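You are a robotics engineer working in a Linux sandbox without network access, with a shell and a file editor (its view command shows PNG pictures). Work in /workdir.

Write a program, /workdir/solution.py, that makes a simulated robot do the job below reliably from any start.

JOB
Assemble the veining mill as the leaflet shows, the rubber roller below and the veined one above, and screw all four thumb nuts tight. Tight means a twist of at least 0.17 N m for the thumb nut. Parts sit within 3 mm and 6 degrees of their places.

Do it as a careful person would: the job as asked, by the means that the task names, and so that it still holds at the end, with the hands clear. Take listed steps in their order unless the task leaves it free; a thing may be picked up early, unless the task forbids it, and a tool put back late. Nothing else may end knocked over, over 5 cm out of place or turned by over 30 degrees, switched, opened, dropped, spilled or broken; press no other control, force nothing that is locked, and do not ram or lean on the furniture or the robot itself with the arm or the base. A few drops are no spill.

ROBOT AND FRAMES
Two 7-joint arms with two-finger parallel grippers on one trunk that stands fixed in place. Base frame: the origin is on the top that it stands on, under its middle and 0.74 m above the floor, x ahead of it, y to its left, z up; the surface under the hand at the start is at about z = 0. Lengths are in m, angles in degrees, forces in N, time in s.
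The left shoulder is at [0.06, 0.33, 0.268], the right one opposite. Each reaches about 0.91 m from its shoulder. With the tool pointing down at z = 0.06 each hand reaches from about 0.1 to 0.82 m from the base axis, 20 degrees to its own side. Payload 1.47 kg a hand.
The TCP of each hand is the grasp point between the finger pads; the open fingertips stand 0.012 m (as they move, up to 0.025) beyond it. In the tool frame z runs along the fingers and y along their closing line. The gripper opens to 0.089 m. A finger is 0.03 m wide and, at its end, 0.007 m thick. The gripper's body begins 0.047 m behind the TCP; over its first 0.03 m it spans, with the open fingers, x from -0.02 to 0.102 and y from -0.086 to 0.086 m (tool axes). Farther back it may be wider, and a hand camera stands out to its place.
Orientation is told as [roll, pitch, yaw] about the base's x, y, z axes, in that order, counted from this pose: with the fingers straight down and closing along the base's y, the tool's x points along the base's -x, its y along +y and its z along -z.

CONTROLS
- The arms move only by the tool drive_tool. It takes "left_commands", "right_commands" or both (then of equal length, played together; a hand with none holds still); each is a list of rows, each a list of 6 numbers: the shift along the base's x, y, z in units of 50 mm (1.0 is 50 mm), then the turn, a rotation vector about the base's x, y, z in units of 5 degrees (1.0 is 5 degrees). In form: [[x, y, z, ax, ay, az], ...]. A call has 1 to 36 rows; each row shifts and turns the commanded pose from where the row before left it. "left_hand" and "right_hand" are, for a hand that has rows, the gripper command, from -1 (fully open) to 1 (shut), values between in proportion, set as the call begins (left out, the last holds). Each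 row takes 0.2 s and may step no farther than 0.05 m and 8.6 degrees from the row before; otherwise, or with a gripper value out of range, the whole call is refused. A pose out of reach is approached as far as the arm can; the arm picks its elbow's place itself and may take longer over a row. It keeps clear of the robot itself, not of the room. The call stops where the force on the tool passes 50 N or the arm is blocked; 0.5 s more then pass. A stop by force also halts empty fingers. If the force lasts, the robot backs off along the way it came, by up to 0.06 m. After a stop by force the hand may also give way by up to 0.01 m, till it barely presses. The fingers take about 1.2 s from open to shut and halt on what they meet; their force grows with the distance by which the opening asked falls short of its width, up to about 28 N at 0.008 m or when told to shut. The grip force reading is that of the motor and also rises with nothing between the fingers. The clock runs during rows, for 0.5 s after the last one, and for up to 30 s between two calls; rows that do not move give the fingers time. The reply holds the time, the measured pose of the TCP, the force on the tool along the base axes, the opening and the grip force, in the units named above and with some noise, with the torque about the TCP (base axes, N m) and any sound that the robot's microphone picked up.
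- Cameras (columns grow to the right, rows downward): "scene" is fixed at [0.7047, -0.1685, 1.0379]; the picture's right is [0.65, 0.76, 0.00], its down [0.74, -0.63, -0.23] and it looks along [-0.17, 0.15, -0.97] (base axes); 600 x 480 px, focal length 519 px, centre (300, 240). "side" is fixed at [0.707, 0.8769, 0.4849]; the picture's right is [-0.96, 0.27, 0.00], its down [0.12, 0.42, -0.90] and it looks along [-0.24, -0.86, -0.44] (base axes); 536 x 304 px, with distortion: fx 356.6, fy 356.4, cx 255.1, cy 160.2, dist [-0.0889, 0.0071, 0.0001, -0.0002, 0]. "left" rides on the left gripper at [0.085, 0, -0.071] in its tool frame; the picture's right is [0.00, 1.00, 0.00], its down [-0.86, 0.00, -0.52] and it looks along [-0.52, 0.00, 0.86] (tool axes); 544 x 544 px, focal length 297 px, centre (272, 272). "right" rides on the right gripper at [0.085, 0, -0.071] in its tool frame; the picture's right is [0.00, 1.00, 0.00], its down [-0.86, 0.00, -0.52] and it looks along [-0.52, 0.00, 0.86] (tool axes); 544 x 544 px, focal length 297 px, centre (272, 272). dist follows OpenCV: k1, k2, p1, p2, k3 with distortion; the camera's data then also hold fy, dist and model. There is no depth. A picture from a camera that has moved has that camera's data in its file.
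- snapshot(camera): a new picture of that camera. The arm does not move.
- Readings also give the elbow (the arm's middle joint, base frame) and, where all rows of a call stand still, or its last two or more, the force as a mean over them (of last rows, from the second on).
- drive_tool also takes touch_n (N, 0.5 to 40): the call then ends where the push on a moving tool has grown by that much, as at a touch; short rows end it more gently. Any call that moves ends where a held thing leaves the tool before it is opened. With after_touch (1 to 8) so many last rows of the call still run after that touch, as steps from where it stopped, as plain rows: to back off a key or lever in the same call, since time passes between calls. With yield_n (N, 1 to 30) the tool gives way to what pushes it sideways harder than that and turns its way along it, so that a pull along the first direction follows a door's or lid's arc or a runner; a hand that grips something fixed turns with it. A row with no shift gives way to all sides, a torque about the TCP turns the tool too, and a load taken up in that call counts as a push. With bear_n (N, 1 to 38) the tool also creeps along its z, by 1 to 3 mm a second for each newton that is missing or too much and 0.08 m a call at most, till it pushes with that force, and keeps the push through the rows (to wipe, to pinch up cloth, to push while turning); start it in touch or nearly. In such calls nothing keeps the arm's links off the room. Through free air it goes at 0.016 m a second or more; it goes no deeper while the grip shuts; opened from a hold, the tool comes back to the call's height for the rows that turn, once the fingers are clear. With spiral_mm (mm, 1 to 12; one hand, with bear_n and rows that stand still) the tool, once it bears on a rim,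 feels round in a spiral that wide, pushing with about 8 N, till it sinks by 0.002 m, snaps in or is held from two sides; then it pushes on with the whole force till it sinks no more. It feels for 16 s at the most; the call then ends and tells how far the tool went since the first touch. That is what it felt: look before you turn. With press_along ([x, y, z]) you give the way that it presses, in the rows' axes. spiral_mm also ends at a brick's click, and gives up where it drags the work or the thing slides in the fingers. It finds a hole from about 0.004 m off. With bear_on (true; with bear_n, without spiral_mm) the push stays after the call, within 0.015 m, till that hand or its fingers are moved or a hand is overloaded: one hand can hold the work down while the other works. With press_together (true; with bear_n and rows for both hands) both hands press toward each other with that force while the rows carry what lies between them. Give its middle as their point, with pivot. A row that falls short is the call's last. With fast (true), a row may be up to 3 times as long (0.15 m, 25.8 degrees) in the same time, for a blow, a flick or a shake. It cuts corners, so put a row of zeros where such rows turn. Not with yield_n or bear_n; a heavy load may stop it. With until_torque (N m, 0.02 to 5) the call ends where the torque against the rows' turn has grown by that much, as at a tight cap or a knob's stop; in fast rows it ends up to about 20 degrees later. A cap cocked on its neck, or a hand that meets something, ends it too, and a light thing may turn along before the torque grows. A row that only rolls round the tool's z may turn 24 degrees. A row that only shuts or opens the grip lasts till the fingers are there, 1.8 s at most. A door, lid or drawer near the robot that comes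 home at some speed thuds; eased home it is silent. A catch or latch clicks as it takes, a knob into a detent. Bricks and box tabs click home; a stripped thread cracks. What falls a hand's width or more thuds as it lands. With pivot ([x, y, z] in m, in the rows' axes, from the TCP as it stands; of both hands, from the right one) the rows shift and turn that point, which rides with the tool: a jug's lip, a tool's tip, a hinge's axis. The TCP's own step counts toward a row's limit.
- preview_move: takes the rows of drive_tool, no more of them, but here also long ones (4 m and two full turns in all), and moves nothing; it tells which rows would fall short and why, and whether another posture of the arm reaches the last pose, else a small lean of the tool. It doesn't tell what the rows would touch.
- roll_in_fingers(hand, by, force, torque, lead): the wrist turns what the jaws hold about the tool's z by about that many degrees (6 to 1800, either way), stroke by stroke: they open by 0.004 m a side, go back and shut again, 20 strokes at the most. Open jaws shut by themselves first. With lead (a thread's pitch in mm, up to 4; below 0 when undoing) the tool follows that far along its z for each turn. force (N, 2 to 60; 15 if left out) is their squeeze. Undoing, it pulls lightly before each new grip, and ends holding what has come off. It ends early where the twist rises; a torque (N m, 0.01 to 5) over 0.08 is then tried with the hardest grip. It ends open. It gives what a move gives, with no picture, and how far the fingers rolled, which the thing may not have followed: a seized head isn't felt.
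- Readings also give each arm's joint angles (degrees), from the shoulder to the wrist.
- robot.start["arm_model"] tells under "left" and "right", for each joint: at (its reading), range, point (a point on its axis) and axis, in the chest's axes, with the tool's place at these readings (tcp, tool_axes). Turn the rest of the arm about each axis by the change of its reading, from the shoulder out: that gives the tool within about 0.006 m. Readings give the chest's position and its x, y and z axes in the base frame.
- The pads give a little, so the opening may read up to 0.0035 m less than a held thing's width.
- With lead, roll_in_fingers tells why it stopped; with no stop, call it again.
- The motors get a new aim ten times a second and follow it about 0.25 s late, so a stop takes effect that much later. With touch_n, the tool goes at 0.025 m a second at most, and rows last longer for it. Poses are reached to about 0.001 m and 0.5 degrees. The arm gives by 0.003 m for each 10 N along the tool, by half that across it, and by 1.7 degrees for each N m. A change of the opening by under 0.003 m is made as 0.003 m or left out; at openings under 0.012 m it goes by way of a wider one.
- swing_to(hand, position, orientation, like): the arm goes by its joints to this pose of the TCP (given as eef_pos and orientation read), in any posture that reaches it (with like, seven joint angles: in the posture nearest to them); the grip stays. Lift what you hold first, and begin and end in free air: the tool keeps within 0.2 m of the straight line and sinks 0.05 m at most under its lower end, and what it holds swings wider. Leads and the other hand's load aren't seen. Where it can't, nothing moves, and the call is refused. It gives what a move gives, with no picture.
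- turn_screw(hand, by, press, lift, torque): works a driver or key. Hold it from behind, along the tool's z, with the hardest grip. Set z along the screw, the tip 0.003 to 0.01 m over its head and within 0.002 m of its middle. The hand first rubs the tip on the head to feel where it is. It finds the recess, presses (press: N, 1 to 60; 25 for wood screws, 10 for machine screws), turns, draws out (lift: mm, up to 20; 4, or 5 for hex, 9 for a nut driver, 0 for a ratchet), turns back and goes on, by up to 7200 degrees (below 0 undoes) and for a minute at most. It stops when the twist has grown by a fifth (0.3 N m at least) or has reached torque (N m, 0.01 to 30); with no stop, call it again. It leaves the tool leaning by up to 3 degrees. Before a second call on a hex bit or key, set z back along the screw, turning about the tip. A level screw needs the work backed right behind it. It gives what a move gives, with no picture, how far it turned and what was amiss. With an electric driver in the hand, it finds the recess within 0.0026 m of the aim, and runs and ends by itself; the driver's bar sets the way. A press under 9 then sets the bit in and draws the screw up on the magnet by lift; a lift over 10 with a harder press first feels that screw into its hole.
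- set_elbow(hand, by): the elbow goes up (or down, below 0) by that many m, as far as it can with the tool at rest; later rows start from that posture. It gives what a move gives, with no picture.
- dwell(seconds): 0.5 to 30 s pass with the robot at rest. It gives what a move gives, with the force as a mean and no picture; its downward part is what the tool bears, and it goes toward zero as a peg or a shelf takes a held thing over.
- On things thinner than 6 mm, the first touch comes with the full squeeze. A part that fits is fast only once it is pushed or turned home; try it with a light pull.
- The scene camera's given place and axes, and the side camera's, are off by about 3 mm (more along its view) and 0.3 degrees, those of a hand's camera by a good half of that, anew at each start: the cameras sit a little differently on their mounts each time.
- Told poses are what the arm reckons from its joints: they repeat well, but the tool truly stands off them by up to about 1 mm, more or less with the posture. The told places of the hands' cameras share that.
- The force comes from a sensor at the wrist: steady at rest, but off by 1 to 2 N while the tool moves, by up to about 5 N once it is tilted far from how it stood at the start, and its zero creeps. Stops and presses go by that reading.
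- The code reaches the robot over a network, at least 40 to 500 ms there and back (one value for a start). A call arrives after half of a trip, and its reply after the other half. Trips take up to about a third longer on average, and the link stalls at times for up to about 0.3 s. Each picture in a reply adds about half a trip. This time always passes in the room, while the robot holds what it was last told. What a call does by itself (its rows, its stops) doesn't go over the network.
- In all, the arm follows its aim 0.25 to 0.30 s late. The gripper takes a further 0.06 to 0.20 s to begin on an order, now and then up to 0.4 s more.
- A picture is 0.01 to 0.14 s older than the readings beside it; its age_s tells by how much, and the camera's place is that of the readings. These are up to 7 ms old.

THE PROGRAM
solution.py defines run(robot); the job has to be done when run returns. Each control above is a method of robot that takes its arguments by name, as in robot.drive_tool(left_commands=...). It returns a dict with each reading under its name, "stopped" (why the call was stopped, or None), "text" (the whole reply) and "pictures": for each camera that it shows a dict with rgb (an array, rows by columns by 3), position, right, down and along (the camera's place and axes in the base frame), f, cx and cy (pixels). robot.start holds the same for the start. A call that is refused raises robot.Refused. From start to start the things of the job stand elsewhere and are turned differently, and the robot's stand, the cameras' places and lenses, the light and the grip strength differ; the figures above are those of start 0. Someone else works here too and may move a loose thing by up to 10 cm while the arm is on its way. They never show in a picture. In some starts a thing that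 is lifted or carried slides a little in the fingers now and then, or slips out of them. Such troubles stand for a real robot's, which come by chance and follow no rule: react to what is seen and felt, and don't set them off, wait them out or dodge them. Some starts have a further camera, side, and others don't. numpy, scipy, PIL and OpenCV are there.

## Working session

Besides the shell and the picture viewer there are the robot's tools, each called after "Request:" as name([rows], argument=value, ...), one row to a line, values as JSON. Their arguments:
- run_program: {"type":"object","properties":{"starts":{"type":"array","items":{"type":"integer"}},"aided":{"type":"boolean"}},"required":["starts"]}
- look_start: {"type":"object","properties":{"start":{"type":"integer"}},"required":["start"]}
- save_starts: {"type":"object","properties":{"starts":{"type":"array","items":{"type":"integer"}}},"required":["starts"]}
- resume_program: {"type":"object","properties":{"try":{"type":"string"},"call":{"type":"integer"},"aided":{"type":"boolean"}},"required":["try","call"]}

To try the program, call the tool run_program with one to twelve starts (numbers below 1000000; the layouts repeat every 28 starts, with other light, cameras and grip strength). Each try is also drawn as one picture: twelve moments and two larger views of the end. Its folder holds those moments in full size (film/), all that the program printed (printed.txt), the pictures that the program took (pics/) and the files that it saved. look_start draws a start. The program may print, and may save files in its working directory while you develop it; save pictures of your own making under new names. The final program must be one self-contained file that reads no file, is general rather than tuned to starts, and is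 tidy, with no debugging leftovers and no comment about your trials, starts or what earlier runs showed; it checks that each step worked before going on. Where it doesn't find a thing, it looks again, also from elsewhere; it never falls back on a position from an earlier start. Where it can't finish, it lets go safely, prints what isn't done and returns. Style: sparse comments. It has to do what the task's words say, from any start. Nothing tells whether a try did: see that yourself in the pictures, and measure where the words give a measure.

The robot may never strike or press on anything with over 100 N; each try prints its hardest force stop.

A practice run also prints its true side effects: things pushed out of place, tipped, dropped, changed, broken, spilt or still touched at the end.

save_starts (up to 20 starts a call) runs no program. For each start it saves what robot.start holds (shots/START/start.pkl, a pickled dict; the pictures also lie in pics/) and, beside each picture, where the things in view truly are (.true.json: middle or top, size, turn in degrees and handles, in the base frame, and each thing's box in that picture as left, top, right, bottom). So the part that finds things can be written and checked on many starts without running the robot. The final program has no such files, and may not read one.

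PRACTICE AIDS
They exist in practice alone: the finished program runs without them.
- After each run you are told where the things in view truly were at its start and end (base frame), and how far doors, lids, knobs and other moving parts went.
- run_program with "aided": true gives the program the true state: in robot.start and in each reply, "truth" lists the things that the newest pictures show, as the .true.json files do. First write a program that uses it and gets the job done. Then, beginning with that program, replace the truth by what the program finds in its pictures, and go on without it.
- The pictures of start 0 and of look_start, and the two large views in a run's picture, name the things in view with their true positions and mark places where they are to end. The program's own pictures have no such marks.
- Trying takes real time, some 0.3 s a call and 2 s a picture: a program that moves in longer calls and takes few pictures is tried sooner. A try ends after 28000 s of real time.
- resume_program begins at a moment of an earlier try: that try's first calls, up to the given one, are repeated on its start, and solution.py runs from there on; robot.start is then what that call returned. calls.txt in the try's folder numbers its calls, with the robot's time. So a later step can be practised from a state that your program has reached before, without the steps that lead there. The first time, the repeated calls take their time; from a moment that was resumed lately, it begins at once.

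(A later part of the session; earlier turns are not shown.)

```bash
cd /workdir && cat src/f_find.py
```

```text
# ---------------------------------------------------------------- finding things

class Part:
    def __init__(self, kind, pose, score=1.0):
        self.kind, self.pose, self.score = kind, pose, score
        self.seated = self.inspected = False

    @property
    def centre(self):
        return apply(self.pose, self.kind.shape.mid)

    @property
    def upright(self):
        """Of the poses that look the same, the one whose top is highest."""
        if self.kind.spin is X:
            return self.pose @ turn(X, np.degrees(np.arctan2(-self.pose[2, 1], self.pose[2, 2])))
        return max((self.pose @ S for S in self.kind.alike), key=lambda T: round(T[2, 2], 3))

    @property
    def tilt(self):
        return angle(self.upright[:3, 2], Z)

    def solids(self):
        return [(self.pose, b) for b in self.kind.shape.solids]


def outline_mask(view, solids, grow):
    """The pixels that these blocks cover."""
    mask, camera = np.zeros(view.size[::-1], np.uint8), inv(view.pose)
    for T, block in solids:
        P = apply(T, block.skin(0.05) if block.half.max() > 0.1 else block.corners())
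        P = P[apply(camera, P)[:, 2] > 0.01]
        if len(P) > 2:
            cv2.fillConvexPoly(mask, cv2.convexHull(np.round(view.project(P)).astype(np.int32)), 1)
    return cv2.dilate(mask, np.ones((2 * grow + 1,) * 2, np.uint8)) > 0


def peaks(heat, size, least):
    """The cells that are highest within this many cells, best first."""
    cells = np.argwhere((heat == ndimage.maximum_filter(heat, 2 * size + 1)) & (heat > least))
    return cells[np.argsort(-heat[tuple(cells.T)])]


def clearest(views, point, count):
    """The views that show a place best, from different sides."""
    left = [v for v in views if v.sees(point[None], border=15)[0]]
    chosen = []
    while left and len(chosen) < count:
        chosen.append(min(left, key=lambda v: np.linalg.norm(v.eye - point) + sum(
            0.1 * ramp(angle(v.eye - point, c.eye - point), 35, 0) for c in chosen)))
        left.remove(chosen[-1])
    return chosen


def find_mill(views):
    """The frame's pose, with y toward the robot and the leaflet; None if it is in no view."""
    grid = lattice(np.arange(0.15, 0.8, 0.004), np.arange(-0.5, 0.5, 0.004), [BOARD_HEIGHT + 0.013])
    tries = []
    for view in views:
        seen = view.sees(grid)
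        if seen.sum() < 1000:
            continue
        tones = sample(view.tones, view.project(grid).reshape(-1, 250, 2))
        heat = paint("green", tones - np.median(tones.reshape(-1, 3)[seen], 0)) * seen.reshape(-1, 250)
        heat = ndimage.uniform_filter(heat, 37)
        for i, j in peaks(heat, 30, 0.3)[:2]:
            for yaw, aside in itertools.product(range(0, 180, 10), (-0.012, 0, 0.012)):
                pose = shift(*grid[i * 250 + j, :2], BOARD_HEIGHT) @ turn(Z, yaw) @ shift(aside, 0, 0)
                tries.append(fit(FRAME, pose, [view], (9, 5, 2), LEVEL))
    pose, score = max(tries, key=lambda t: t[1], default=(None, 0))
    if score < 0.3:
        return None
    return pose if pose[:3, 1] @ pose[:3, 3] < 0 else pose @ turn(Z, 180)


CELL = 0.0025
PLAN_X, PLAN_Y = np.arange(-0.55, 0.55, CELL), np.arange(-0.245, 0.28, CELL)
LEVEL = ((0.02, 0.02, 1e-5), (1e-5, 1e-5, 0.3))


class Scene:
    """The mill with its board, and the parts as they were last seen."""

    def __init__(self, mill):
        self.mill, self.parts, self.wood = mill, [], None

    def furniture(self):
        return [(self.mill, b) for b in FRAME.solids + STANDS] + [(self.mill @ LEAFLET_POSE, LEAFLET)]

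    def solids(self, but=None):
        return self.furniture() + [s for p in self.parts if p is not but for s in p.solids()]

    def inland(self, P):
        """How far points lie within the board's edge."""
        return (BOARD.half - np.abs(apply(inv(self.mill), P) - BOARD.mid))[..., :2].min(-1)

    def study(self, view):
        """Adds the tone of the wood to a view, and where it shows more than bare table or glare."""
        if hasattr(view, "wood"):
            return
        ground = view.ground(lattice(*(np.arange(n) for n in view.size[::-1]))[:, ::-1], BOARD_HEIGHT)
        ground = ground.reshape(*view.size[::-1], 3)
        inland = self.inland(ground)
        view.covered = outline_mask(view, self.furniture() + view.screens, 2)
        wood = view.tones[(inland > 0.005) & ~view.covered]
        if len(wood) > 8000 or self.wood is None:
            self.wood = np.median(wood[::7], 0) if len(wood) > 100 else np.median(view.tones, (0, 1))
        view.wood = self.wood
        light = sample(cv2.blur(view.tones[..., 0], (3, 3)), view.project(self.plan(0)))
        relief = np.min([np.abs(light - np.array([ndimage.median_filter(row, 65) for row in light])),
                         np.abs(light - np.array([ndimage.median_filter(row, 65) for row in light.T]).T)], 0)
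        cells = (apply(inv(self.mill), ground)[..., 1::-1] - (PLAN_Y[0], PLAN_X[0])) / CELL
        contrast = np.linalg.norm(cv2.morphologyEx(view.tones, cv2.MORPH_GRADIENT, np.ones((3, 3))), axis=2)
        near_edge = ramp(cv2.dilate(cv2.blur(contrast, (3, 3)) * (inland > 0.006), np.ones((21, 21))), 0.05, 0.12)
        view.unusual = np.where(inland > 0.002, 0.3 + 0.7 * near_edge, ramp(sample(relief, cells), 0.03, 0.1)).astype(np.float32)

    def plan(self, height):
        """A grid over the board and the table round it."""
        return apply(self.mill, lattice(PLAN_X, PLAN_Y, [height])).reshape(len(PLAN_X), -1, 3)

    def candidates(self, kind, views):
        """Places where the views show the kind's colour and nothing known accounts for it."""
        grid = self.plan(0.7 * (0.03 if kind.spin is X else kind.shape.hi[2]))
        total, weights = np.zeros((2, *grid.shape[:2]))
        for view in views:
            self.study(view)
            free = ~(view.covered | outline_mask(view, [s for p in self.parts for s in p.solids()], 2))
            free[:3], free[-3:], free[:, :3], free[:, -3:] = False, False, False, False
            uv, sight = view.project(grid), view.eye - grid
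            weight = sample(free.astype(np.float32), uv) * sight[..., 2] ** 2 / (sight ** 2).sum(-1) ** 2
            match = paint(kind.colour, sample(view.tones, uv) - view.wood)
            total += weight * match * (sample(view.unusual, uv) if kind.colour in GREYS else 1)
            weights += weight
        half = (kind.shape.solids[0].half if kind.spin is X else (kind.shape.hi - kind.shape.lo) / 2)[:2] / CELL
        share, heat = (total / (weights + 1)).astype(np.float32), 0
        for yaw in range(0, 180, 15):
            out = (np.abs(lattice(*[np.arange(-24, 25)] * 2) @ turn(Z, yaw)[:2, :2]) - half).max(1).reshape(49, 49)
            inner, rim = ramp(out, 0.5, -0.5), (out > 2) & (out < 5)
            heat = np.maximum(heat, cv2.filter2D(share, -1, inner / inner.sum() - 0.5 * rim / rim.sum()))
        return [grid[i, j] for i, j in peaks(ndimage.gaussian_filter(heat, 1), int(half.mean()), 0.1)]

    def heights(self, places):
        """How far over the board the mill stands at these places."""
        columns = places[:, None] * (1, 1, 0) + np.outer(np.arange(0.16, 0, -0.002), Z)
        solids = [(self.mill, b) for b in FRAME.solids + [BOARD]] + [s for p in self.parts if p.seated for s in p.solids()]
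        hit = np.min([b.distance(apply(inv(T), columns)) for T, b in solids], 0) < 0.0015
        return columns[0, hit.argmax(1), 2] - BOARD_HEIGHT

    def perches(self, kind, views):
        """Places on the mill itself where the views show the kind's colour."""
        grid = apply(self.mill, lattice(np.arange(-0.1, 0.101, 0.004), np.arange(-0.068, 0.069, 0.004), [0.4 * kind.shape.reach]))
        grid[:, 2] += self.heights(grid)
        seen = np.array([view.sees(grid, self.solids()) for view in views])
        match = np.array([paint(kind.colour, sample(view.tones, view.project(grid)[None])[0] - view.wood) for view in views])
        heat = ndimage.gaussian_filter(((match * seen).sum(0) / (seen.sum(0) + 1)).reshape(51, -1), 1.5)
        return [grid.reshape(51, -1, 3)[i, j] for i, j in peaks(heat, 2, 0.25)]

    def rate(self, kind, pose, views, edges):
        """Lowers the edges' score where the part's own colour is missing."""
        shares = []
        for view in views:
            P = apply(pose, 0.9 * kind.rough.skin + 0.1 * kind.rough.mid)
            if kind.spin is X:
                P = P[np.abs(kind.rough.skin[:, 0]) < 0.04]
            P = P[view.sees(P, self.screens(pose, kind))]
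            if len(P):
                shares.append(paint(kind.colour, sample(view.tones, view.project(P)[None])[0] - view.wood))
        share = np.concatenate(shares).mean() if shares else 0
        mirrors_the_wood = kind is FEED and pose[2, 2] < 0.8
        return edges - (0.1 if mirrors_the_wood else 0.4) * ramp(share, 0.75, 0.1)

    def screens(self, pose, kind):
        centre = apply(pose, kind.shape.mid)
        others = [p for p in self.parts if p.kind is not kind or np.linalg.norm(p.centre - centre) > 0.012]
        return [s for p in others for s in p.solids()] + self.furniture()

    def overlap(self, part):
        """How deep a part would reach into the board or into the known parts."""
        P, solids = apply(part.pose, part.kind.rough.skin), [s for p in self.parts for s in p.solids()] + [(self.mill, BOARD)]
        return -min(block.distance(apply(inv(T), P)).min() for T, block in solids)

    def on_frame(self, place):
        return (np.abs(apply(inv(self.mill), place)) < FRAME.hi)[:2].all()

    def room(self, P, part):
        """How far points lie from all that stands on the board but this part."""
        return np.min([block.distance(apply(inv(T), P)) for T, block in self.solids(but=part)], 0)

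    def rest(self, kind, R, place):
        """The part in this orientation, let down at this place."""
        pose = shift(*place[:2], 0) @ R @ shift(-kind.shape.mid * (kind.spin is not X))
        P = apply(pose, kind.shape.hull)
        return shift(0, 0, (np.where(self.inland(P) > 0.002, BOARD_HEIGHT, 0) - P[:, 2]).max()) @ pose

    def settle(self, kind, pose, views, reaches=(4, 2, 2), slack=(0.01, 0.3), axes=np.eye(3)):
        for view in views:
            self.study(view)
        pose, edges = fit(kind.shape, pose, views, reaches, slack, self.screens(pose, kind), axes)
        return Part(kind, pose, self.rate(kind, pose, views, edges))

    def search(self, kind, place, views):
        """The best fit of a part near this place, whichever way it stands or lies."""
        part = self.match(kind, place, views, True)
        if 0.03 < part.score < 0.5 and np.linalg.norm((part.centre - place)[:2]) > 0.002:
            return max(part, self.match(kind, part.centre, views, True), key=lambda p: p.score)
        return part

    def match(self, kind, place, views, thorough):
        """The best fit of a part at this place: upright, or if thorough also leaning, lying or further off."""
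        views = clearest(views, place, 4)
        if not views:
            return Part(kind, shift(place), 0.0)
        size = views[0].f * kind.shape.reach / np.linalg.norm(views[0].eye - place)
        reach = int(np.clip(0.32 * size, 4, 20) if thorough else np.clip(0.2 * size, 4, 9))
        reaches = (reach, reach // 2 + 1, reach // 4 + 1)[:2 + (reach > 9)]
        screens = self.screens(shift(place), kind)
        seeds = [self.rest(kind, R, place) for R in orientations(kind, thorough)]
        if thorough:
            seeds += [self.rest(kind, R, place + 0.33 * kind.shape.reach * turn(Z, way)[:3, 0])
                      for R in orientations(kind, False) for way in range(0, 360, 60)]
        if self.on_frame(place):
            seeds = [lift(pose, self.heights(place[None])[0]) for pose in seeds]
        tries = [fit(kind.rough, pose, views[:3], reaches, ((0.01, 0.01, 0.003), 0.25), screens) for pose in seeds]
        tries.sort(key=lambda t: -t[1])
        sides = kind.shape.hi - kind.shape.lo
        if sides.max() > 2 * np.median(sides):
            slides = [shift(s * MM * np.eye(3)[sides.argmax()]) for s in (-24, -16, -8, 8, 16, 24)]
            slides += [about(kind.shape.mid, turn(Z, a)) for a in (-8, 8)]
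            tries += [fit(kind.rough, pose @ S, views[:3], (min(reach, 9), 3), (0.01, 0.25), screens) for pose, _ in tries[:4] for S in slides]
            tries.sort(key=lambda t: -t[1])
        parts = [self.settle(kind, pose, views) for pose, _ in tries[:6]]
        best, body = max(parts, key=lambda p: p.score), max(kind.shape.solids, key=lambda b: b.half.prod())
        changes = [about(body.mid, turn(Y, 180))] + [shift(0.0035 * way) for way in (X, Y, Z, -X, -Y, -Z) if thorough]
        parts += [self.settle(kind, best.pose @ change, views) for change in changes]
        for part in parts:
            part.score -= 0.3 * ramp(self.overlap(part), 0.002, 0.005) + 0.02 * (part.tilt > 120)
        return max(parts, key=lambda p: p.score)

    def level(self, part):
        """Sets a part that stands clear of the board's edge exactly upright; says whether it does."""
        inland = self.inland(part.centre)
        if part.kind.spin is X or part.tilt > 12 or -part.kind.shape.reach < inland < 0.008 and part.tilt > 3:
            return False
        R = align(part.upright[:3, 2], Z) @ part.upright
        R[:3, 3] = 0
        pose = self.rest(part.kind, R, part.centre)
        if abs(apply(pose, part.kind.shape.mid)[2] - part.centre[2]) > 0.004:
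            return False
        part.pose = pose
        return True

    def find(self, kind, views, count):
        """Adds up to this many parts of a kind that the views show."""
        def best(least):
            kept = []
            for part in sorted(found, key=lambda p: -p.score):
                if part.score > least and all(np.linalg.norm(p.centre - part.centre) > 0.012 for p in self.parts + kept):
                    kept.append(part)
            return kept[:count]

        places, found = self.candidates(kind, views)[:count + 8] if count else [], []
        for place in places:
            if len(found) <= count + 1 or len(best(GOOD)) < count:
                found.append(self.match(kind, place, views, False))
        for k, (place, part) in enumerate(zip(places[:count + 4], found)):
            if part.score < GOOD and len(best(GOOD)) < count or part.score > FAIR and self.inland(place) < kind.shape.reach / 2:
                found[k] = max(part, self.search(kind, place, views), key=lambda p: p.score)
        added = best(FAIR)
        self.parts += added
        return added


GOOD, FAIR = 0.4, 0.25


@functools.cache
def orientations(kind, toppled):
    """Ways for a part to stand, or to lean and lie, without those that look the same."""
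    ups = [Z]
    if toppled:
        hull = ConvexHull(kind.shape.hull)
        sides = np.diff(hull.points[hull.simplices], axis=1)
        ups = list(-hull.equations[np.linalg.norm(np.cross(sides[:, 0], sides[:, 1]), axis=1) > 0.08 * hull.area, :3].round(3))
        ups += [u for u in lattice((-1, 0, 1), (-1, 0, 1), (-1, 0, 1)) if u.any()]
        ups += [(np.cos(a) * 0.42, np.sin(a) * 0.42, 1) for a in np.arange(8) * np.pi / 4]
    kept, marks = [], np.zeros((0, 3, 3))
    for up, yaw in itertools.product(ups, range(0, 360, 18 if kind.spin is not X else 9)):
        R = turn(Z, yaw) @ align(np.array(up, float), Z)
        if kind.spin is X and abs(R[2, 0]) > 0.3:
            continue
        axes = np.eye(3) if kind.spin is None else np.tile(kind.spin, (3, 1))
        forms = [axes @ (R @ S)[:3, :3].T for S in kind.alike]
        if not len(marks) or min(np.linalg.norm(marks - f, axis=2).max(1).min() for f in forms) > (0.1 if kind.spin is X else 0.28):
            kept.append(R)
            marks = np.concatenate([marks, forms[:1]])
    return kept
```

```bash
cd /workdir && cat src/h_job.py
```

```text
# ---------------------------------------------------------------- the job

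class Trouble(Exception):
    """A step did not work out; the part is looked for again and the step repeated."""


class Impasse(Trouble):
    """There is nothing to try, unless another look shows more."""


def camera_over(place, yaw=180, lean=8):
    T = tool_pose(np.zeros(3), yaw, lean)
    return shift(place - (T @ CAMERA)[:3, 3]) @ T


class Job:
    def __init__(self, robot):
        self.robot, self.latest = robot, dict(robot.start)
        self.left, self.right = self.arms = [Arm(robot, name, self.latest) for name in ("left", "right")]
        self.scene = self.load = None
        self.parked, self.failed, self.moved = set(), [], collections.Counter()
        self.surveys = self.slack_nuts = 0

    # ------------------------------------------------ getting about

    def nearer(self, place):
        return self.arms if place[1] > -0.04 else self.arms[::-1]

    def rise(self, arm, height, **options):
        if arm.aim[2, 3] < height - 0.005:
            top = arm.above(arm.aim, height)
            way = [lift(arm.aim, min(HOVER, height - arm.aim[2, 3])), lift(arm.aim, height - arm.aim[2, 3]) if top is None else top]
            return arm.go(*way, **options)
        return None

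    def swing(self, arm, pose):
        if pose is None:
            raise Trouble("a pose is out of reach")
        self.rise(arm, TRAVEL)
        return arm.swing(pose)

    def park(self, arm):
        if arm not in self.parked:
            if self.swing(arm, tool_pose([0.37, arm.shoulder[1] * (1.2 if arm is self.left else 1), 0.32], 180)):
                raise Trouble("an arm could not get out of the way")
            self.parked.add(arm)

    def pace(self, pose):
        """A hand that leans comes down slowly and stops at a touch."""
        return {"pace": 0.005, "touch_n": 10} if angle(pose[:3, 2], -Z) > 25 else {}

    def reach(self, arm, pose, width=None):
        """Takes the empty hand to a pose by way of free air."""
        self.park(self.arms[arm is self.left])
        self.parked.discard(arm)
        stopped = self.swing(arm, arm.above(pose, TRAVEL))
        if not stopped and (pose[2, 3] < TRAVEL or width is not None):
            stopped = arm.go(pose, width=width, **self.pace(pose))
        if stopped or apart(arm.pose, pose)[0] > 0.008:
            log("reach", stopped, pp(arm.pose), pp(pose))
            raise Trouble("the arm did not get there")

    def carry(self, plan, pose):
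        arm, legs = plan.arm, self.planner(self.load[0]).route(plan, pose)
        if legs[-1][1] is None:
            raise Trouble("a pose is out of reach")
        log("legs", [pp(T) for _, T in legs])
        moves = [lambda T: arm.bend(T, arm.posture(T), GENTLE)] * (len(legs) - 1) + [arm.swing]
        if (any(self.rise(arm, height, pace=(0.01, GENTLE)) or move(end) for (height, end), move in zip(legs, moves))
                or apart(arm.aim, pose)[0] > 0.0005 and arm.go(pose, **self.pace(pose))):
            log("carry", self.latest["stopped"], pp(arm.pose), arm.width)
            raise Trouble("the arm was stopped on its way")

    def view_from(self, arm, pose):
        self.reach(arm, pose)
        return arm.look()

    # ------------------------------------------------ looking

    def locate_mill(self):
        for arm in self.arms[::-1]:
            self.park(arm)
        mill = find_mill([View(self.left.call("snapshot", camera="scene")["pictures"]["scene"], [np.eye(4)])])
        for y in (0.0, 0.2, -0.2):
            if mill is None:
                mill = find_mill([self.view_from(self.nearer([0, y])[0], camera_over(np.array([0.55, y, 0.4])))])
        if mill is None:
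            raise Trouble("the mill's frame is not to be seen")
        self.scene = Scene(mill)
        self.left.mill = self.right.mill = mill

    def survey(self):
        """Pictures of the whole board from both hands, each time from other places; the first set also measures the cameras."""
        views, mill, aside = [], self.scene.mill, (0, 0.04, -0.04)[self.surveys % 3]
        for arm, xs in ((self.right, (-0.35, -0.22, -0.08)), (self.left, (0.38, 0.22, 0.06))):
            places = [(x + aside, y, 0.29) for k, x in enumerate(xs) for y in (0, -0.18)[::(-1) ** k]]
            poses = [camera_over(apply(mill, np.array(place))) for place in places]
            own = [self.view_from(arm, pose) for pose in poses if arm.posture(pose) is not None]
            if not self.surveys:
                own += [self.view_from(arm, tool_pose(apply(mill, 0.19 * Z), yaw)) for yaw in (90, 180, 270)]
                arm.mill, score = fit(FRAME, mill, own, (14, 10, 6, 4, 2, 2), LEVEL, mount_slack=(0.003, 0.005))
                log("calib", arm.name, pp(arm.mill), pp(arm.mount[0]), score)
                if score < FAIR:
                    raise Trouble("the frame does not look as the leaflet shows it")
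                self.scene.mill = arm.mill
            views += own
        self.surveys += 1
        return views

    def take_stock(self):
        """Finds all loose parts anew, with a close look at the doubtful ones and wherever a missing one may be."""
        views = self.survey()
        self.scene.parts = [p for p in self.scene.parts if p.seated or p.inspected and self.scene.on_frame(p.centre)]
        for kind in SEARCH_ORDER:
            for part in self.scene.find(kind, views, self.missing(kind)):
                part.inspected = part.score > SURE and (self.scene.level(part) or kind.spin is X)
                log("found", kind.name, part.centre.round(4), round(part.tilt), round(part.score, 2), part.inspected)
        for part in [p for p in self.scene.parts if p.score < DOUBTFUL and not p.seated]:
            self.verify(part)
        for kind in filter(self.missing, SEARCH_ORDER):
            for place in self.scene.perches(kind, views)[:3] + self.scene.candidates(kind, views)[:5]:
                if self.missing(kind):
                    self.inspect(kind, place, self.circle(place))

    def missing(self, kind):
        return len(kind.seats) - sum(p.kind is kind for p in self.scene.parts)

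    def circle(self, place):
        """Pictures of a place from three sides."""
        views, obstacles = [], Obstacles(self.scene.solids())
        arm = self.nearer(place)[0]
        for yaw in (90, 180, 270):
            poses = (arm.above(tool_pose(place, yaw), z) for z in np.arange(0.11, 0.24, 0.02))
            pose = next((T for T in poses if T is not None and obstacles.hand_gap(T, OPEN, 0.03) > 0.025), None)
            if pose is None:
                continue
            if views and all(obstacles.hand_gap(between(arm.aim, pose, k / 6), OPEN, 0.03) > 0.02 for k in range(6)):
                arm.swing(pose)
            else:
                self.reach(arm, pose, OPEN)
            views.append(arm.look())
        return views

    def inspect(self, kind, place, views):
        """Searches close views of a place for a part there or near it; returns it, or None."""
        part = self.scene.search(kind, place, views)
        if part.score < SURE:
            part = next(iter(self.scene.find(kind, views, 1)), None)
            if part is None:
                return None
            self.scene.parts.remove(part)
            if np.linalg.norm(part.centre - place) > 0.03:
                part = self.scene.search(kind, part.centre, self.circle(part.centre))
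        log("inspect", kind.name, part.centre.round(4), round(part.tilt), round(part.score, 2))
        if part.score < FAIR or any(np.linalg.norm(p.centre - part.centre) < 0.012 for p in self.scene.parts):
            return None
        self.scene.level(part)
        part.inspected = True
        self.scene.parts.append(part)
        return part

    def verify(self, part):
        """The part with its pose known well, or None if it is not there."""
        if part.inspected:
            return part
        views = self.circle(part.centre)
        self.scene.parts.remove(part)
        return self.inspect(part.kind, part.centre, views)

    def loose(self, kind):
        """The loose parts of a kind with their poses known well; if one is missing, it searches everywhere again."""
        def verified():
            return list(filter(None, map(self.verify, [p for p in self.scene.parts if p.kind is kind and not p.seated])))

        parts = verified()
        if not self.missing(kind):
            return parts
        self.take_stock()
        return verified()

    # ------------------------------------------------ handling

    def holds(self, plan):
        return -0.004 < plan.arm.width - plan.width < 0.0025

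    def pick(self, part, plan):
        """Takes the part up, unless a closer look calls for another grip; returns its pose in the tool's axes."""
        arm, up, part.inspected = plan.arm, way_out(plan.tool), False
        self.reach(arm, shift(up * HOVER) @ plan.tool, plan.opening)
        view = arm.look()
        seen = self.scene.settle(part.kind, part.pose, [view], (8, 5, 3, 2), LEVEL)
        change = shift(seen.centre - part.centre) if part.kind.spin is Z and part.tilt < 5 else seen.pose @ inv(part.pose)
        log("hover", (seen.centre - part.centre).round(4), round(apart(change, np.eye(4))[1], 1), round(seen.score, 2), view=view, items=[seen])
        if seen.score < min(FAIR, 0.6 * part.score):
            raise Trouble("the part is not where it was")
        part.pose, tool = change @ part.pose, change @ plan.tool
        if self.planner(part).others.hand_gap(tool, plan.opening) < 0.0004:
            part.inspected = True
            return None
        stopped = arm.go(shift(up * 0.025) @ tool, tool, pace=(0.005, 0.003), touch_n=7)
        if apart(arm.pose, tool)[0] > (0.002 if stopped else 0.004):
            log("touch", pp(inv(tool) @ arm.pose), arm.read("ft_force"))
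            arm.go(shift(up * HOVER) @ tool)
            raise Trouble("the fingers met something")
        arm.grip(0)
        log("gripped", arm.width, arm.read("grasp_force"), pp(inv(tool) @ arm.pose), arm.read("ft_force"))
        if not self.holds(plan):
            arm.grip(plan.opening)
            arm.go(shift(up * HOVER) @ tool)
            raise Trouble("the fingers missed the part")
        self.load = part, plan, tool
        return shift((inv(arm.pose) @ tool)[:3, 3] * (1, 0, 1)) @ plan.held

    def check_hold(self, part, plan, held):
        """Looks whether the part has slid down or turned between the pads; returns its pose in the tool's axes, and the view."""
        if not self.holds(plan):
            raise Trouble("the part slipped out")
        view = plan.arm.look()
        view.screens = hand_screens(view.tool, plan.width + 0.004)
        kind, across, down = part.kind, view.tool[:3, 1], -way_out(view.tool)
        axes, part.pose = np.array([np.cross(across, down), across, down]).T, view.tool @ held
        pads, tries = apply(view.tool, (tip_reach(plan.width) - 0.005) * Z), []
        for drop, (degrees, play) in itertools.product((0, 0.003, 0.006), [(0, 0.0002)] + [(a, 0.1) for a in (0, -5, 5, -12, 12)]):
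            pose = shift(down * drop) @ about(pads, turn(across, degrees)) @ part.pose
            seen = self.scene.settle(kind, pose, [view], (6, 4, 2, 2), ((0.00003, 0.001, 0.003), (0.002, play, 0.002)), axes)
            slid, turned = abs((seen.centre - part.centre) @ down), apart(seen.pose, part.pose)[1]
            if play < 0.01 or turned > 3.5 or kind.spin is X:
                tries.append((seen.score - 12 * slid - 0.004 * turned - 0.08 * (play > 0.01 and kind.spin is not X), seen))
        seen = max(tries, key=lambda t: t[0])[1]
        moved, sight = (seen.centre - part.centre) @ axes, (seen.centre - view.eye) @ axes
        log("in hand", pp(inv(view.tool) @ seen.pose @ inv(held))[3:], (moved * 1e3).round(2), round(seen.score, 2), view=view, items=[seen])
        if seen.score > FAIR:
            # One picture cannot tell a slight slide from a slight offset across it.
            part.pose = seen.pose if moved[2] > 0.0018 else shift(
                axes @ (-0.5 * np.clip(sight[0] / sight[2], -1, 1) * moved[2], 0, -moved[2])) @ seen.pose
        return inv(view.tool) @ part.pose, view

    def frame_in(self, arm, view):
        """The frame's pose as this view shows it."""
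        screens = [s for p in self.scene.parts for s in p.solids()]
        mill, score = fit(FRAME, arm.mill, [view], (5, 3, 2), ((0.002, 0.002, 0.0003), (0.0005, 0.0005, 0.005)), screens)
        log("frame", pp(inv(arm.mill) @ mill), round(score, 2))
        return mill if score > FAIR else arm.mill

    def let_go(self, arm):
        self.load = None
        arm.grip(arm.width + 2 * SLACK + 0.001)
        arm.go(lift(arm.aim, 0.05))

    def stand(self, part, plan, held, goal):
        """Sets the held part down with the tool near this pose."""
        arm = plan.arm
        self.carry(plan, lift(goal, 0.03))
        held, _ = self.check_hold(part, plan, held)
        tool = goal @ plan.held @ inv(held)
        if apart(tool, goal)[1] > 10:
            tool = goal
        stopped = arm.go(lift(tool, 0.006), lift(tool, -0.003), pace=(0.005, 0.0015), touch_n=4)
        log("stand", bool(stopped), pp(inv(tool) @ arm.pose), arm.read("ft_force"))
        part.pose = arm.pose @ held
        self.let_go(arm)

    def put_back(self):
        """Frees the hand after a trouble: what it still holds goes back to where it came from."""
        if self.load:
            part, plan, tool = self.load
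            try:
                if self.holds(plan):
                    self.stand(part, plan, plan.held, tool)
            except Trouble as trouble:
                log("trouble in put back", trouble)
            if self.load:
                part.pose = self.scene.rest(part.kind, np.eye(4), plan.arm.pose[:3, 3])
                self.let_go(plan.arm)

    def shove(self, part):
        """Slides a part that no grip fits to where it has more room; says whether there was a way to."""
        stroke = self.planner(part).shove()
        log("shove", stroke and (stroke[0].name, pp(stroke[1]), stroke[2].round(3)))
        part.inspected = stroke is None and self.scene.on_frame(part.centre)
        if stroke is None:
            return False
        arm, tool, by = stroke
        self.failed.append(tool)
        self.reach(arm, tool @ shift(0, 0, -HOVER), 0)
        if not arm.go(tool, pace=0.004, touch_n=7):
            arm.go(shift(by) @ tool, pace=0.005, touch_n=12)
            part.pose = shift((arm.pose - tool)[:3, 3] - 0.003 * unit(by)) @ part.pose
        log("shoved", pp(inv(tool) @ arm.pose), arm.read("ft_force"))
        back = shift(-0.002 * unit(by)) @ arm.aim
        arm.go(back, back @ shift(0, 0, -HOVER), pace=0.01)
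        return True

    def feed(self, plan, tool, entry, stop):
        """Lowers the held part along its guides till it is at this height over its seat, feeling for the way in."""
        arm = plan.arm

        def height():
            return arm.pose[2, 3] - tool[2, 3]

        arm.go(lift(tool, entry + 0.004), pace=0.005, still=1)
        log("lag", ((arm.pose - tool)[:2, 3] * 1e3).round(1))
        for tried, aside in enumerate(FEELING + np.r_[np.clip((tool - arm.pose)[:2, 3], -0.001, 0.001), 0]):
            line = shift(aside) @ tool
            arm.go(lift(line, min(height() + 0.003, entry + 0.004)), pace=0.005)
            for _ in range(6):
                before, end = height(), stop if stop > 0.002 and plan.goal[2, 3] > tool[2, 3] + 0.002 else stop - 0.002
                legs = [(h, step) for h, step in ((entry - 0.006, 0.0015), (stop + 0.004, 0.004), (end, 0.0015)) if end <= h < before]
                stopped = arm.go(*(lift(line, h) for h, _ in legs), pace=[step for _, step in legs], touch_n=7)
                log("down", bool(stopped), "height", round(height() * 1e3, 1), "stop", round(stop * 1e3, 1), ((arm.pose - line)[:2, 3] * 1e3).round(1), ((arm.pose - tool)[:2, 3] * 1e3).round(1), arm.read("ft_force"))
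                if not self.holds(plan):
                    raise Trouble("the part slipped out")
                if height() < stop + 0.0025 or tried > 2 and height() < min(stop + 0.005, entry - 0.006):
                    return
                if before - height() < 0.001:
                    break
                line = shift(*np.clip((arm.pose - line)[:2, 3], -0.001, 0.001), 0) @ line
                arm.go(lift(line, height() + 0.0005))
        raise Trouble("the part does not go in")

    def insert(self, part, plan, held, seat):
        arm, kind = plan.arm, part.kind
        target = plan.goal @ plan.held
        fall = target[2, 3] - (self.scene.mill @ seat)[2, 3]
        place = inv(self.scene.mill) @ lift(target, -fall)
        self.carry(plan, lift(plan.goal, kind.entry + 0.012 - fall))
        held, view = self.check_hold(part, plan, held)
        tool = self.frame_in(arm, view) @ place @ inv(held)
        if apart(tool, lift(plan.goal, -fall))[1] > 12:
            raise Trouble("the part has turned in the fingers")
        self.feed(plan, tool, kind.entry, THREAD if kind is NUT else fall)
        if kind is NUT:
            off = self.fasten(arm, part, place, tool @ held)
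        else:
            self.let_go(arm)
            off = self.check_seat(arm, part, place)
        if np.linalg.norm(off) > NEAR:
            part.inspected = True
            raise Trouble("the part is not in its place")
        part.seated = True

    def check_seat(self, arm, part, place):
        """Looks whether the part sits in its place; returns how far from there it shows."""
        kind, view, part.pose = part.kind, arm.look(), self.scene.mill @ place
        home = Part(kind, self.frame_in(arm, view) @ place)

        def at(height, views):
            part.pose = lift(home.pose, height)
            return self.scene.settle(kind, part.pose, views, (8, 5, 3, 2), ((0.0007, 0.0007, 0.005), 0.02))

        def in_place(seen):
            return np.linalg.norm(seen.centre - home.centre) < NEAR

        seen = at(0, [view])
        log("seated", pp(inv(home.pose) @ seen.pose), round(seen.score, 2), view=view, items=[seen])
        if seen.score < FAIR or not in_place(seen):
            views = self.circle(home.centre)
            tries = [at(height, views) for height in np.arange(0, kind.entry + 0.01, 0.005)]
            seen = max(tries, key=lambda p: p.score + 0.1 * in_place(p))
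            log("seated again", pp(inv(home.pose) @ seen.pose), [round(float(p.score), 2) for p in tries], view=views[0], items=[seen])
            if seen.score < FAIR:
                strays = self.scene.find(kind, views, 1)
                self.scene.parts = [p for p in self.scene.parts if p not in strays]
                seen = max(strays + [seen], key=lambda p: p.score)
        if seen.score < SURE or in_place(seen):
            part.pose = self.scene.mill @ place
            return np.zeros(3)
        part.pose = seen.pose
        return seen.centre - home.centre

    def fasten(self, arm, part, place, nut):
        """Screws a nut down till it has taken the torque and is seen on its bar; returns how far beside its stud it is."""
        self.load, gap = None, THREAD
        arm.grip(NUT_OPEN)
        for again in range(3):
            if again:
                self.reach(arm, tool_pose(apply(nut, (NUT_GRIP + 0.05) * Z), 180), NUT_OPEN)
            tight = self.screw(arm, nut, gap)
            arm.grip(NUT_OPEN)
            arm.go(lift(arm.aim, 0.05))
            off = self.check_seat(arm, part, place)
            if np.linalg.norm(off[:2]) > NEAR or tight and off[2] < NEAR:
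                return off
            gap = np.clip(off[2], 0, THREAD)
        self.slack_nuts += 1
        return np.zeros(3)

    def screw(self, arm, nut, gap):
        """Runs a nut down to this pose, half a turn at a time, and tightens it; says whether it took the torque."""
        def stroke(height, degrees, **options):
            arm.go(tool_pose(apply(nut, (NUT_GRIP + max(0, height)) * Z), heading(-arm.aim[:3, 0])))
            stopped = arm.roll(degrees, **options)
            log("stroke", round(height * 1e3, 1), options, stopped[:30], self.latest["fingers rolled"], ((arm.pose - nut)[:3, 3] * 1e3).round(1), arm.read("joint angles")[[0, 6]])
            return stopped

        strokes = (stroke(height, 180, lead=PITCH / MM, torque=SNUG) for height in np.arange(gap, -THREAD, -PITCH / 2))
        if "twist" not in next(filter(None, strokes), ""):
            return False
        for _ in range(4):
            stroke(0, 70, torque=TIGHTEN)
            if "twist" in stroke(0, 70, torque=PROOF):
                return True
        return False

    # ------------------------------------------------ the steps

    def planner(self, part, shun=None):
        return Planner(self.scene, self.nearer(part.centre), part, self.failed, shun)

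    def detours(self, part):
        """What to move, and how to put it down, so that a part gets easier to take; the least tried first."""
        near = [(p, UPRIGHT) for p in self.scene.parts if p is not part and not p.seated
                and np.linalg.norm(p.centre - part.centre) < p.kind.shape.reach + part.kind.shape.reach + 0.025]
        moves = [(part, ON_A_SIDE)] + near if part.tilt > 30 else near + [(part, ON_A_SIDE)]
        return sorted(moves, key=lambda move: self.moved[move[0].kind, id(move[1])]) + [(part, UPSIDE_DOWN)]

    def choose(self, parts, seat):
        """A part and a plan that seats it, or else one that brings that nearer, and whether it is the first; or None."""
        for part in parts:
            direct = self.planner(part).into(seat)
            awkward = direct is None or angle(direct.tool[:3, 2], -Z) > 40
            plan = awkward and self.planner(part).aside(UPRIGHT) or direct
            log("plan", part.kind.name, bool(direct), plan and (plan.arm.name, round(float(plan.cost), 1), round(float(plan.opening), 3), pp(plan.tool), pp(inv(plan.held)), pp(plan.goal)))
            if plan:
                return part, plan, plan is direct
        for part in parts:
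            for other, rests in self.detours(part):
                other = self.verify(other)
                plan = other and self.planner(other, None if other is part else part).aside(rests)
                log("detour", other and other.kind.name, len(rests), plan and (plan.arm.name, round(float(plan.cost), 1), pp(plan.tool), pp(inv(plan.held)), pp(plan.goal)))
                if plan:
                    self.moved[other.kind, id(rests)] += 1
                    return other, plan, False
        return None

    def attempt(self, kind, seat):
        """One move toward filling a seat; says whether that has filled it."""
        parts = self.loose(kind)
        parts = [p for p in parts if self.scene.on_frame(p.centre)] or parts
        choice = self.choose(parts, seat)
        if choice is None:
            if not any(map(self.shove, parts)):
                raise Impasse("there is no room to take it" if parts else "it is not to be seen")
            return False
        part, plan, direct = choice
        try:
            held = self.pick(part, plan)
            if held is not None and direct:
                self.insert(part, plan, held, seat)
            elif held is not None:
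                self.stand(part, plan, held, plan.goal)
        except (Trouble, self.robot.Refused):
            self.failed.append(plan.tool)
            raise
        return part.seated

    def install(self, kind, seat):
        reason, patience = "it could not be gripped", 20
        self.failed, self.moved = [], collections.Counter()
        while patience > 0:
            patience -= 1
            try:
                if self.attempt(kind, seat):
                    return
            except (Trouble, self.robot.Refused) as trouble:
                log("trouble", trouble)
                reason, patience = trouble, patience - 4 * isinstance(trouble, Impasse)
                self.put_back()
        raise Trouble(f"a {kind.name} could not be fitted: {reason}")

    def assemble(self):
        self.locate_mill()
        self.take_stock()
        for kind in LEAFLET_ORDER:
            for seat in kind.seats:
                self.install(kind, seat)

    def withdraw(self):
        self.put_back()
        for arm in sorted(self.arms, key=lambda a: a.aim[2, 3]):
            self.park(arm)

    def undone(self):
        seated = [p.kind for p in self.scene.parts if p.seated] if self.scene else []
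        open_steps = [f"{len(k.seats) - seated.count(k)} x {k.name} not fitted" for k in LEAFLET_ORDER if seated.count(k) < len(k.seats)]
        return open_steps + [f"{self.slack_nuts} x thumb nut not proved tight"] * bool(self.slack_nuts)


SEARCH_ORDER = [VEINED, RUBBER, FEED, MIDDLE, PAD, TOP, NUT, BOTTOM, BAR]
GENTLE = 0.02  # m a row; a part that slips out at this pace is not thrown
SURE, DOUBTFUL, NEAR = 0.38, 0.35, 0.003
THREAD, PITCH, NUT_GRIP, NUT_OPEN = 0.006, 0.001, 0.030, 0.035
SNUG, TIGHTEN, PROOF = 0.12, 0.3, 0.21
FEELING = np.array([np.zeros(3)] + [r * turn(Z, a)[:3, 0] for r in (0.0012, 0.0024) for a in (0, 180, 90, 270, 45, 225, 135, 315)])


def run(robot):
    job = Job(robot)
    for stage in (job.assemble, job.withdraw):
        try:
            stage()
        except Exception as error:
            print("Stopped:", error)
    print("Not done: " + "; ".join(job.undone()) if job.undone() else "The mill is assembled and its four thumb nuts are tight.")
```

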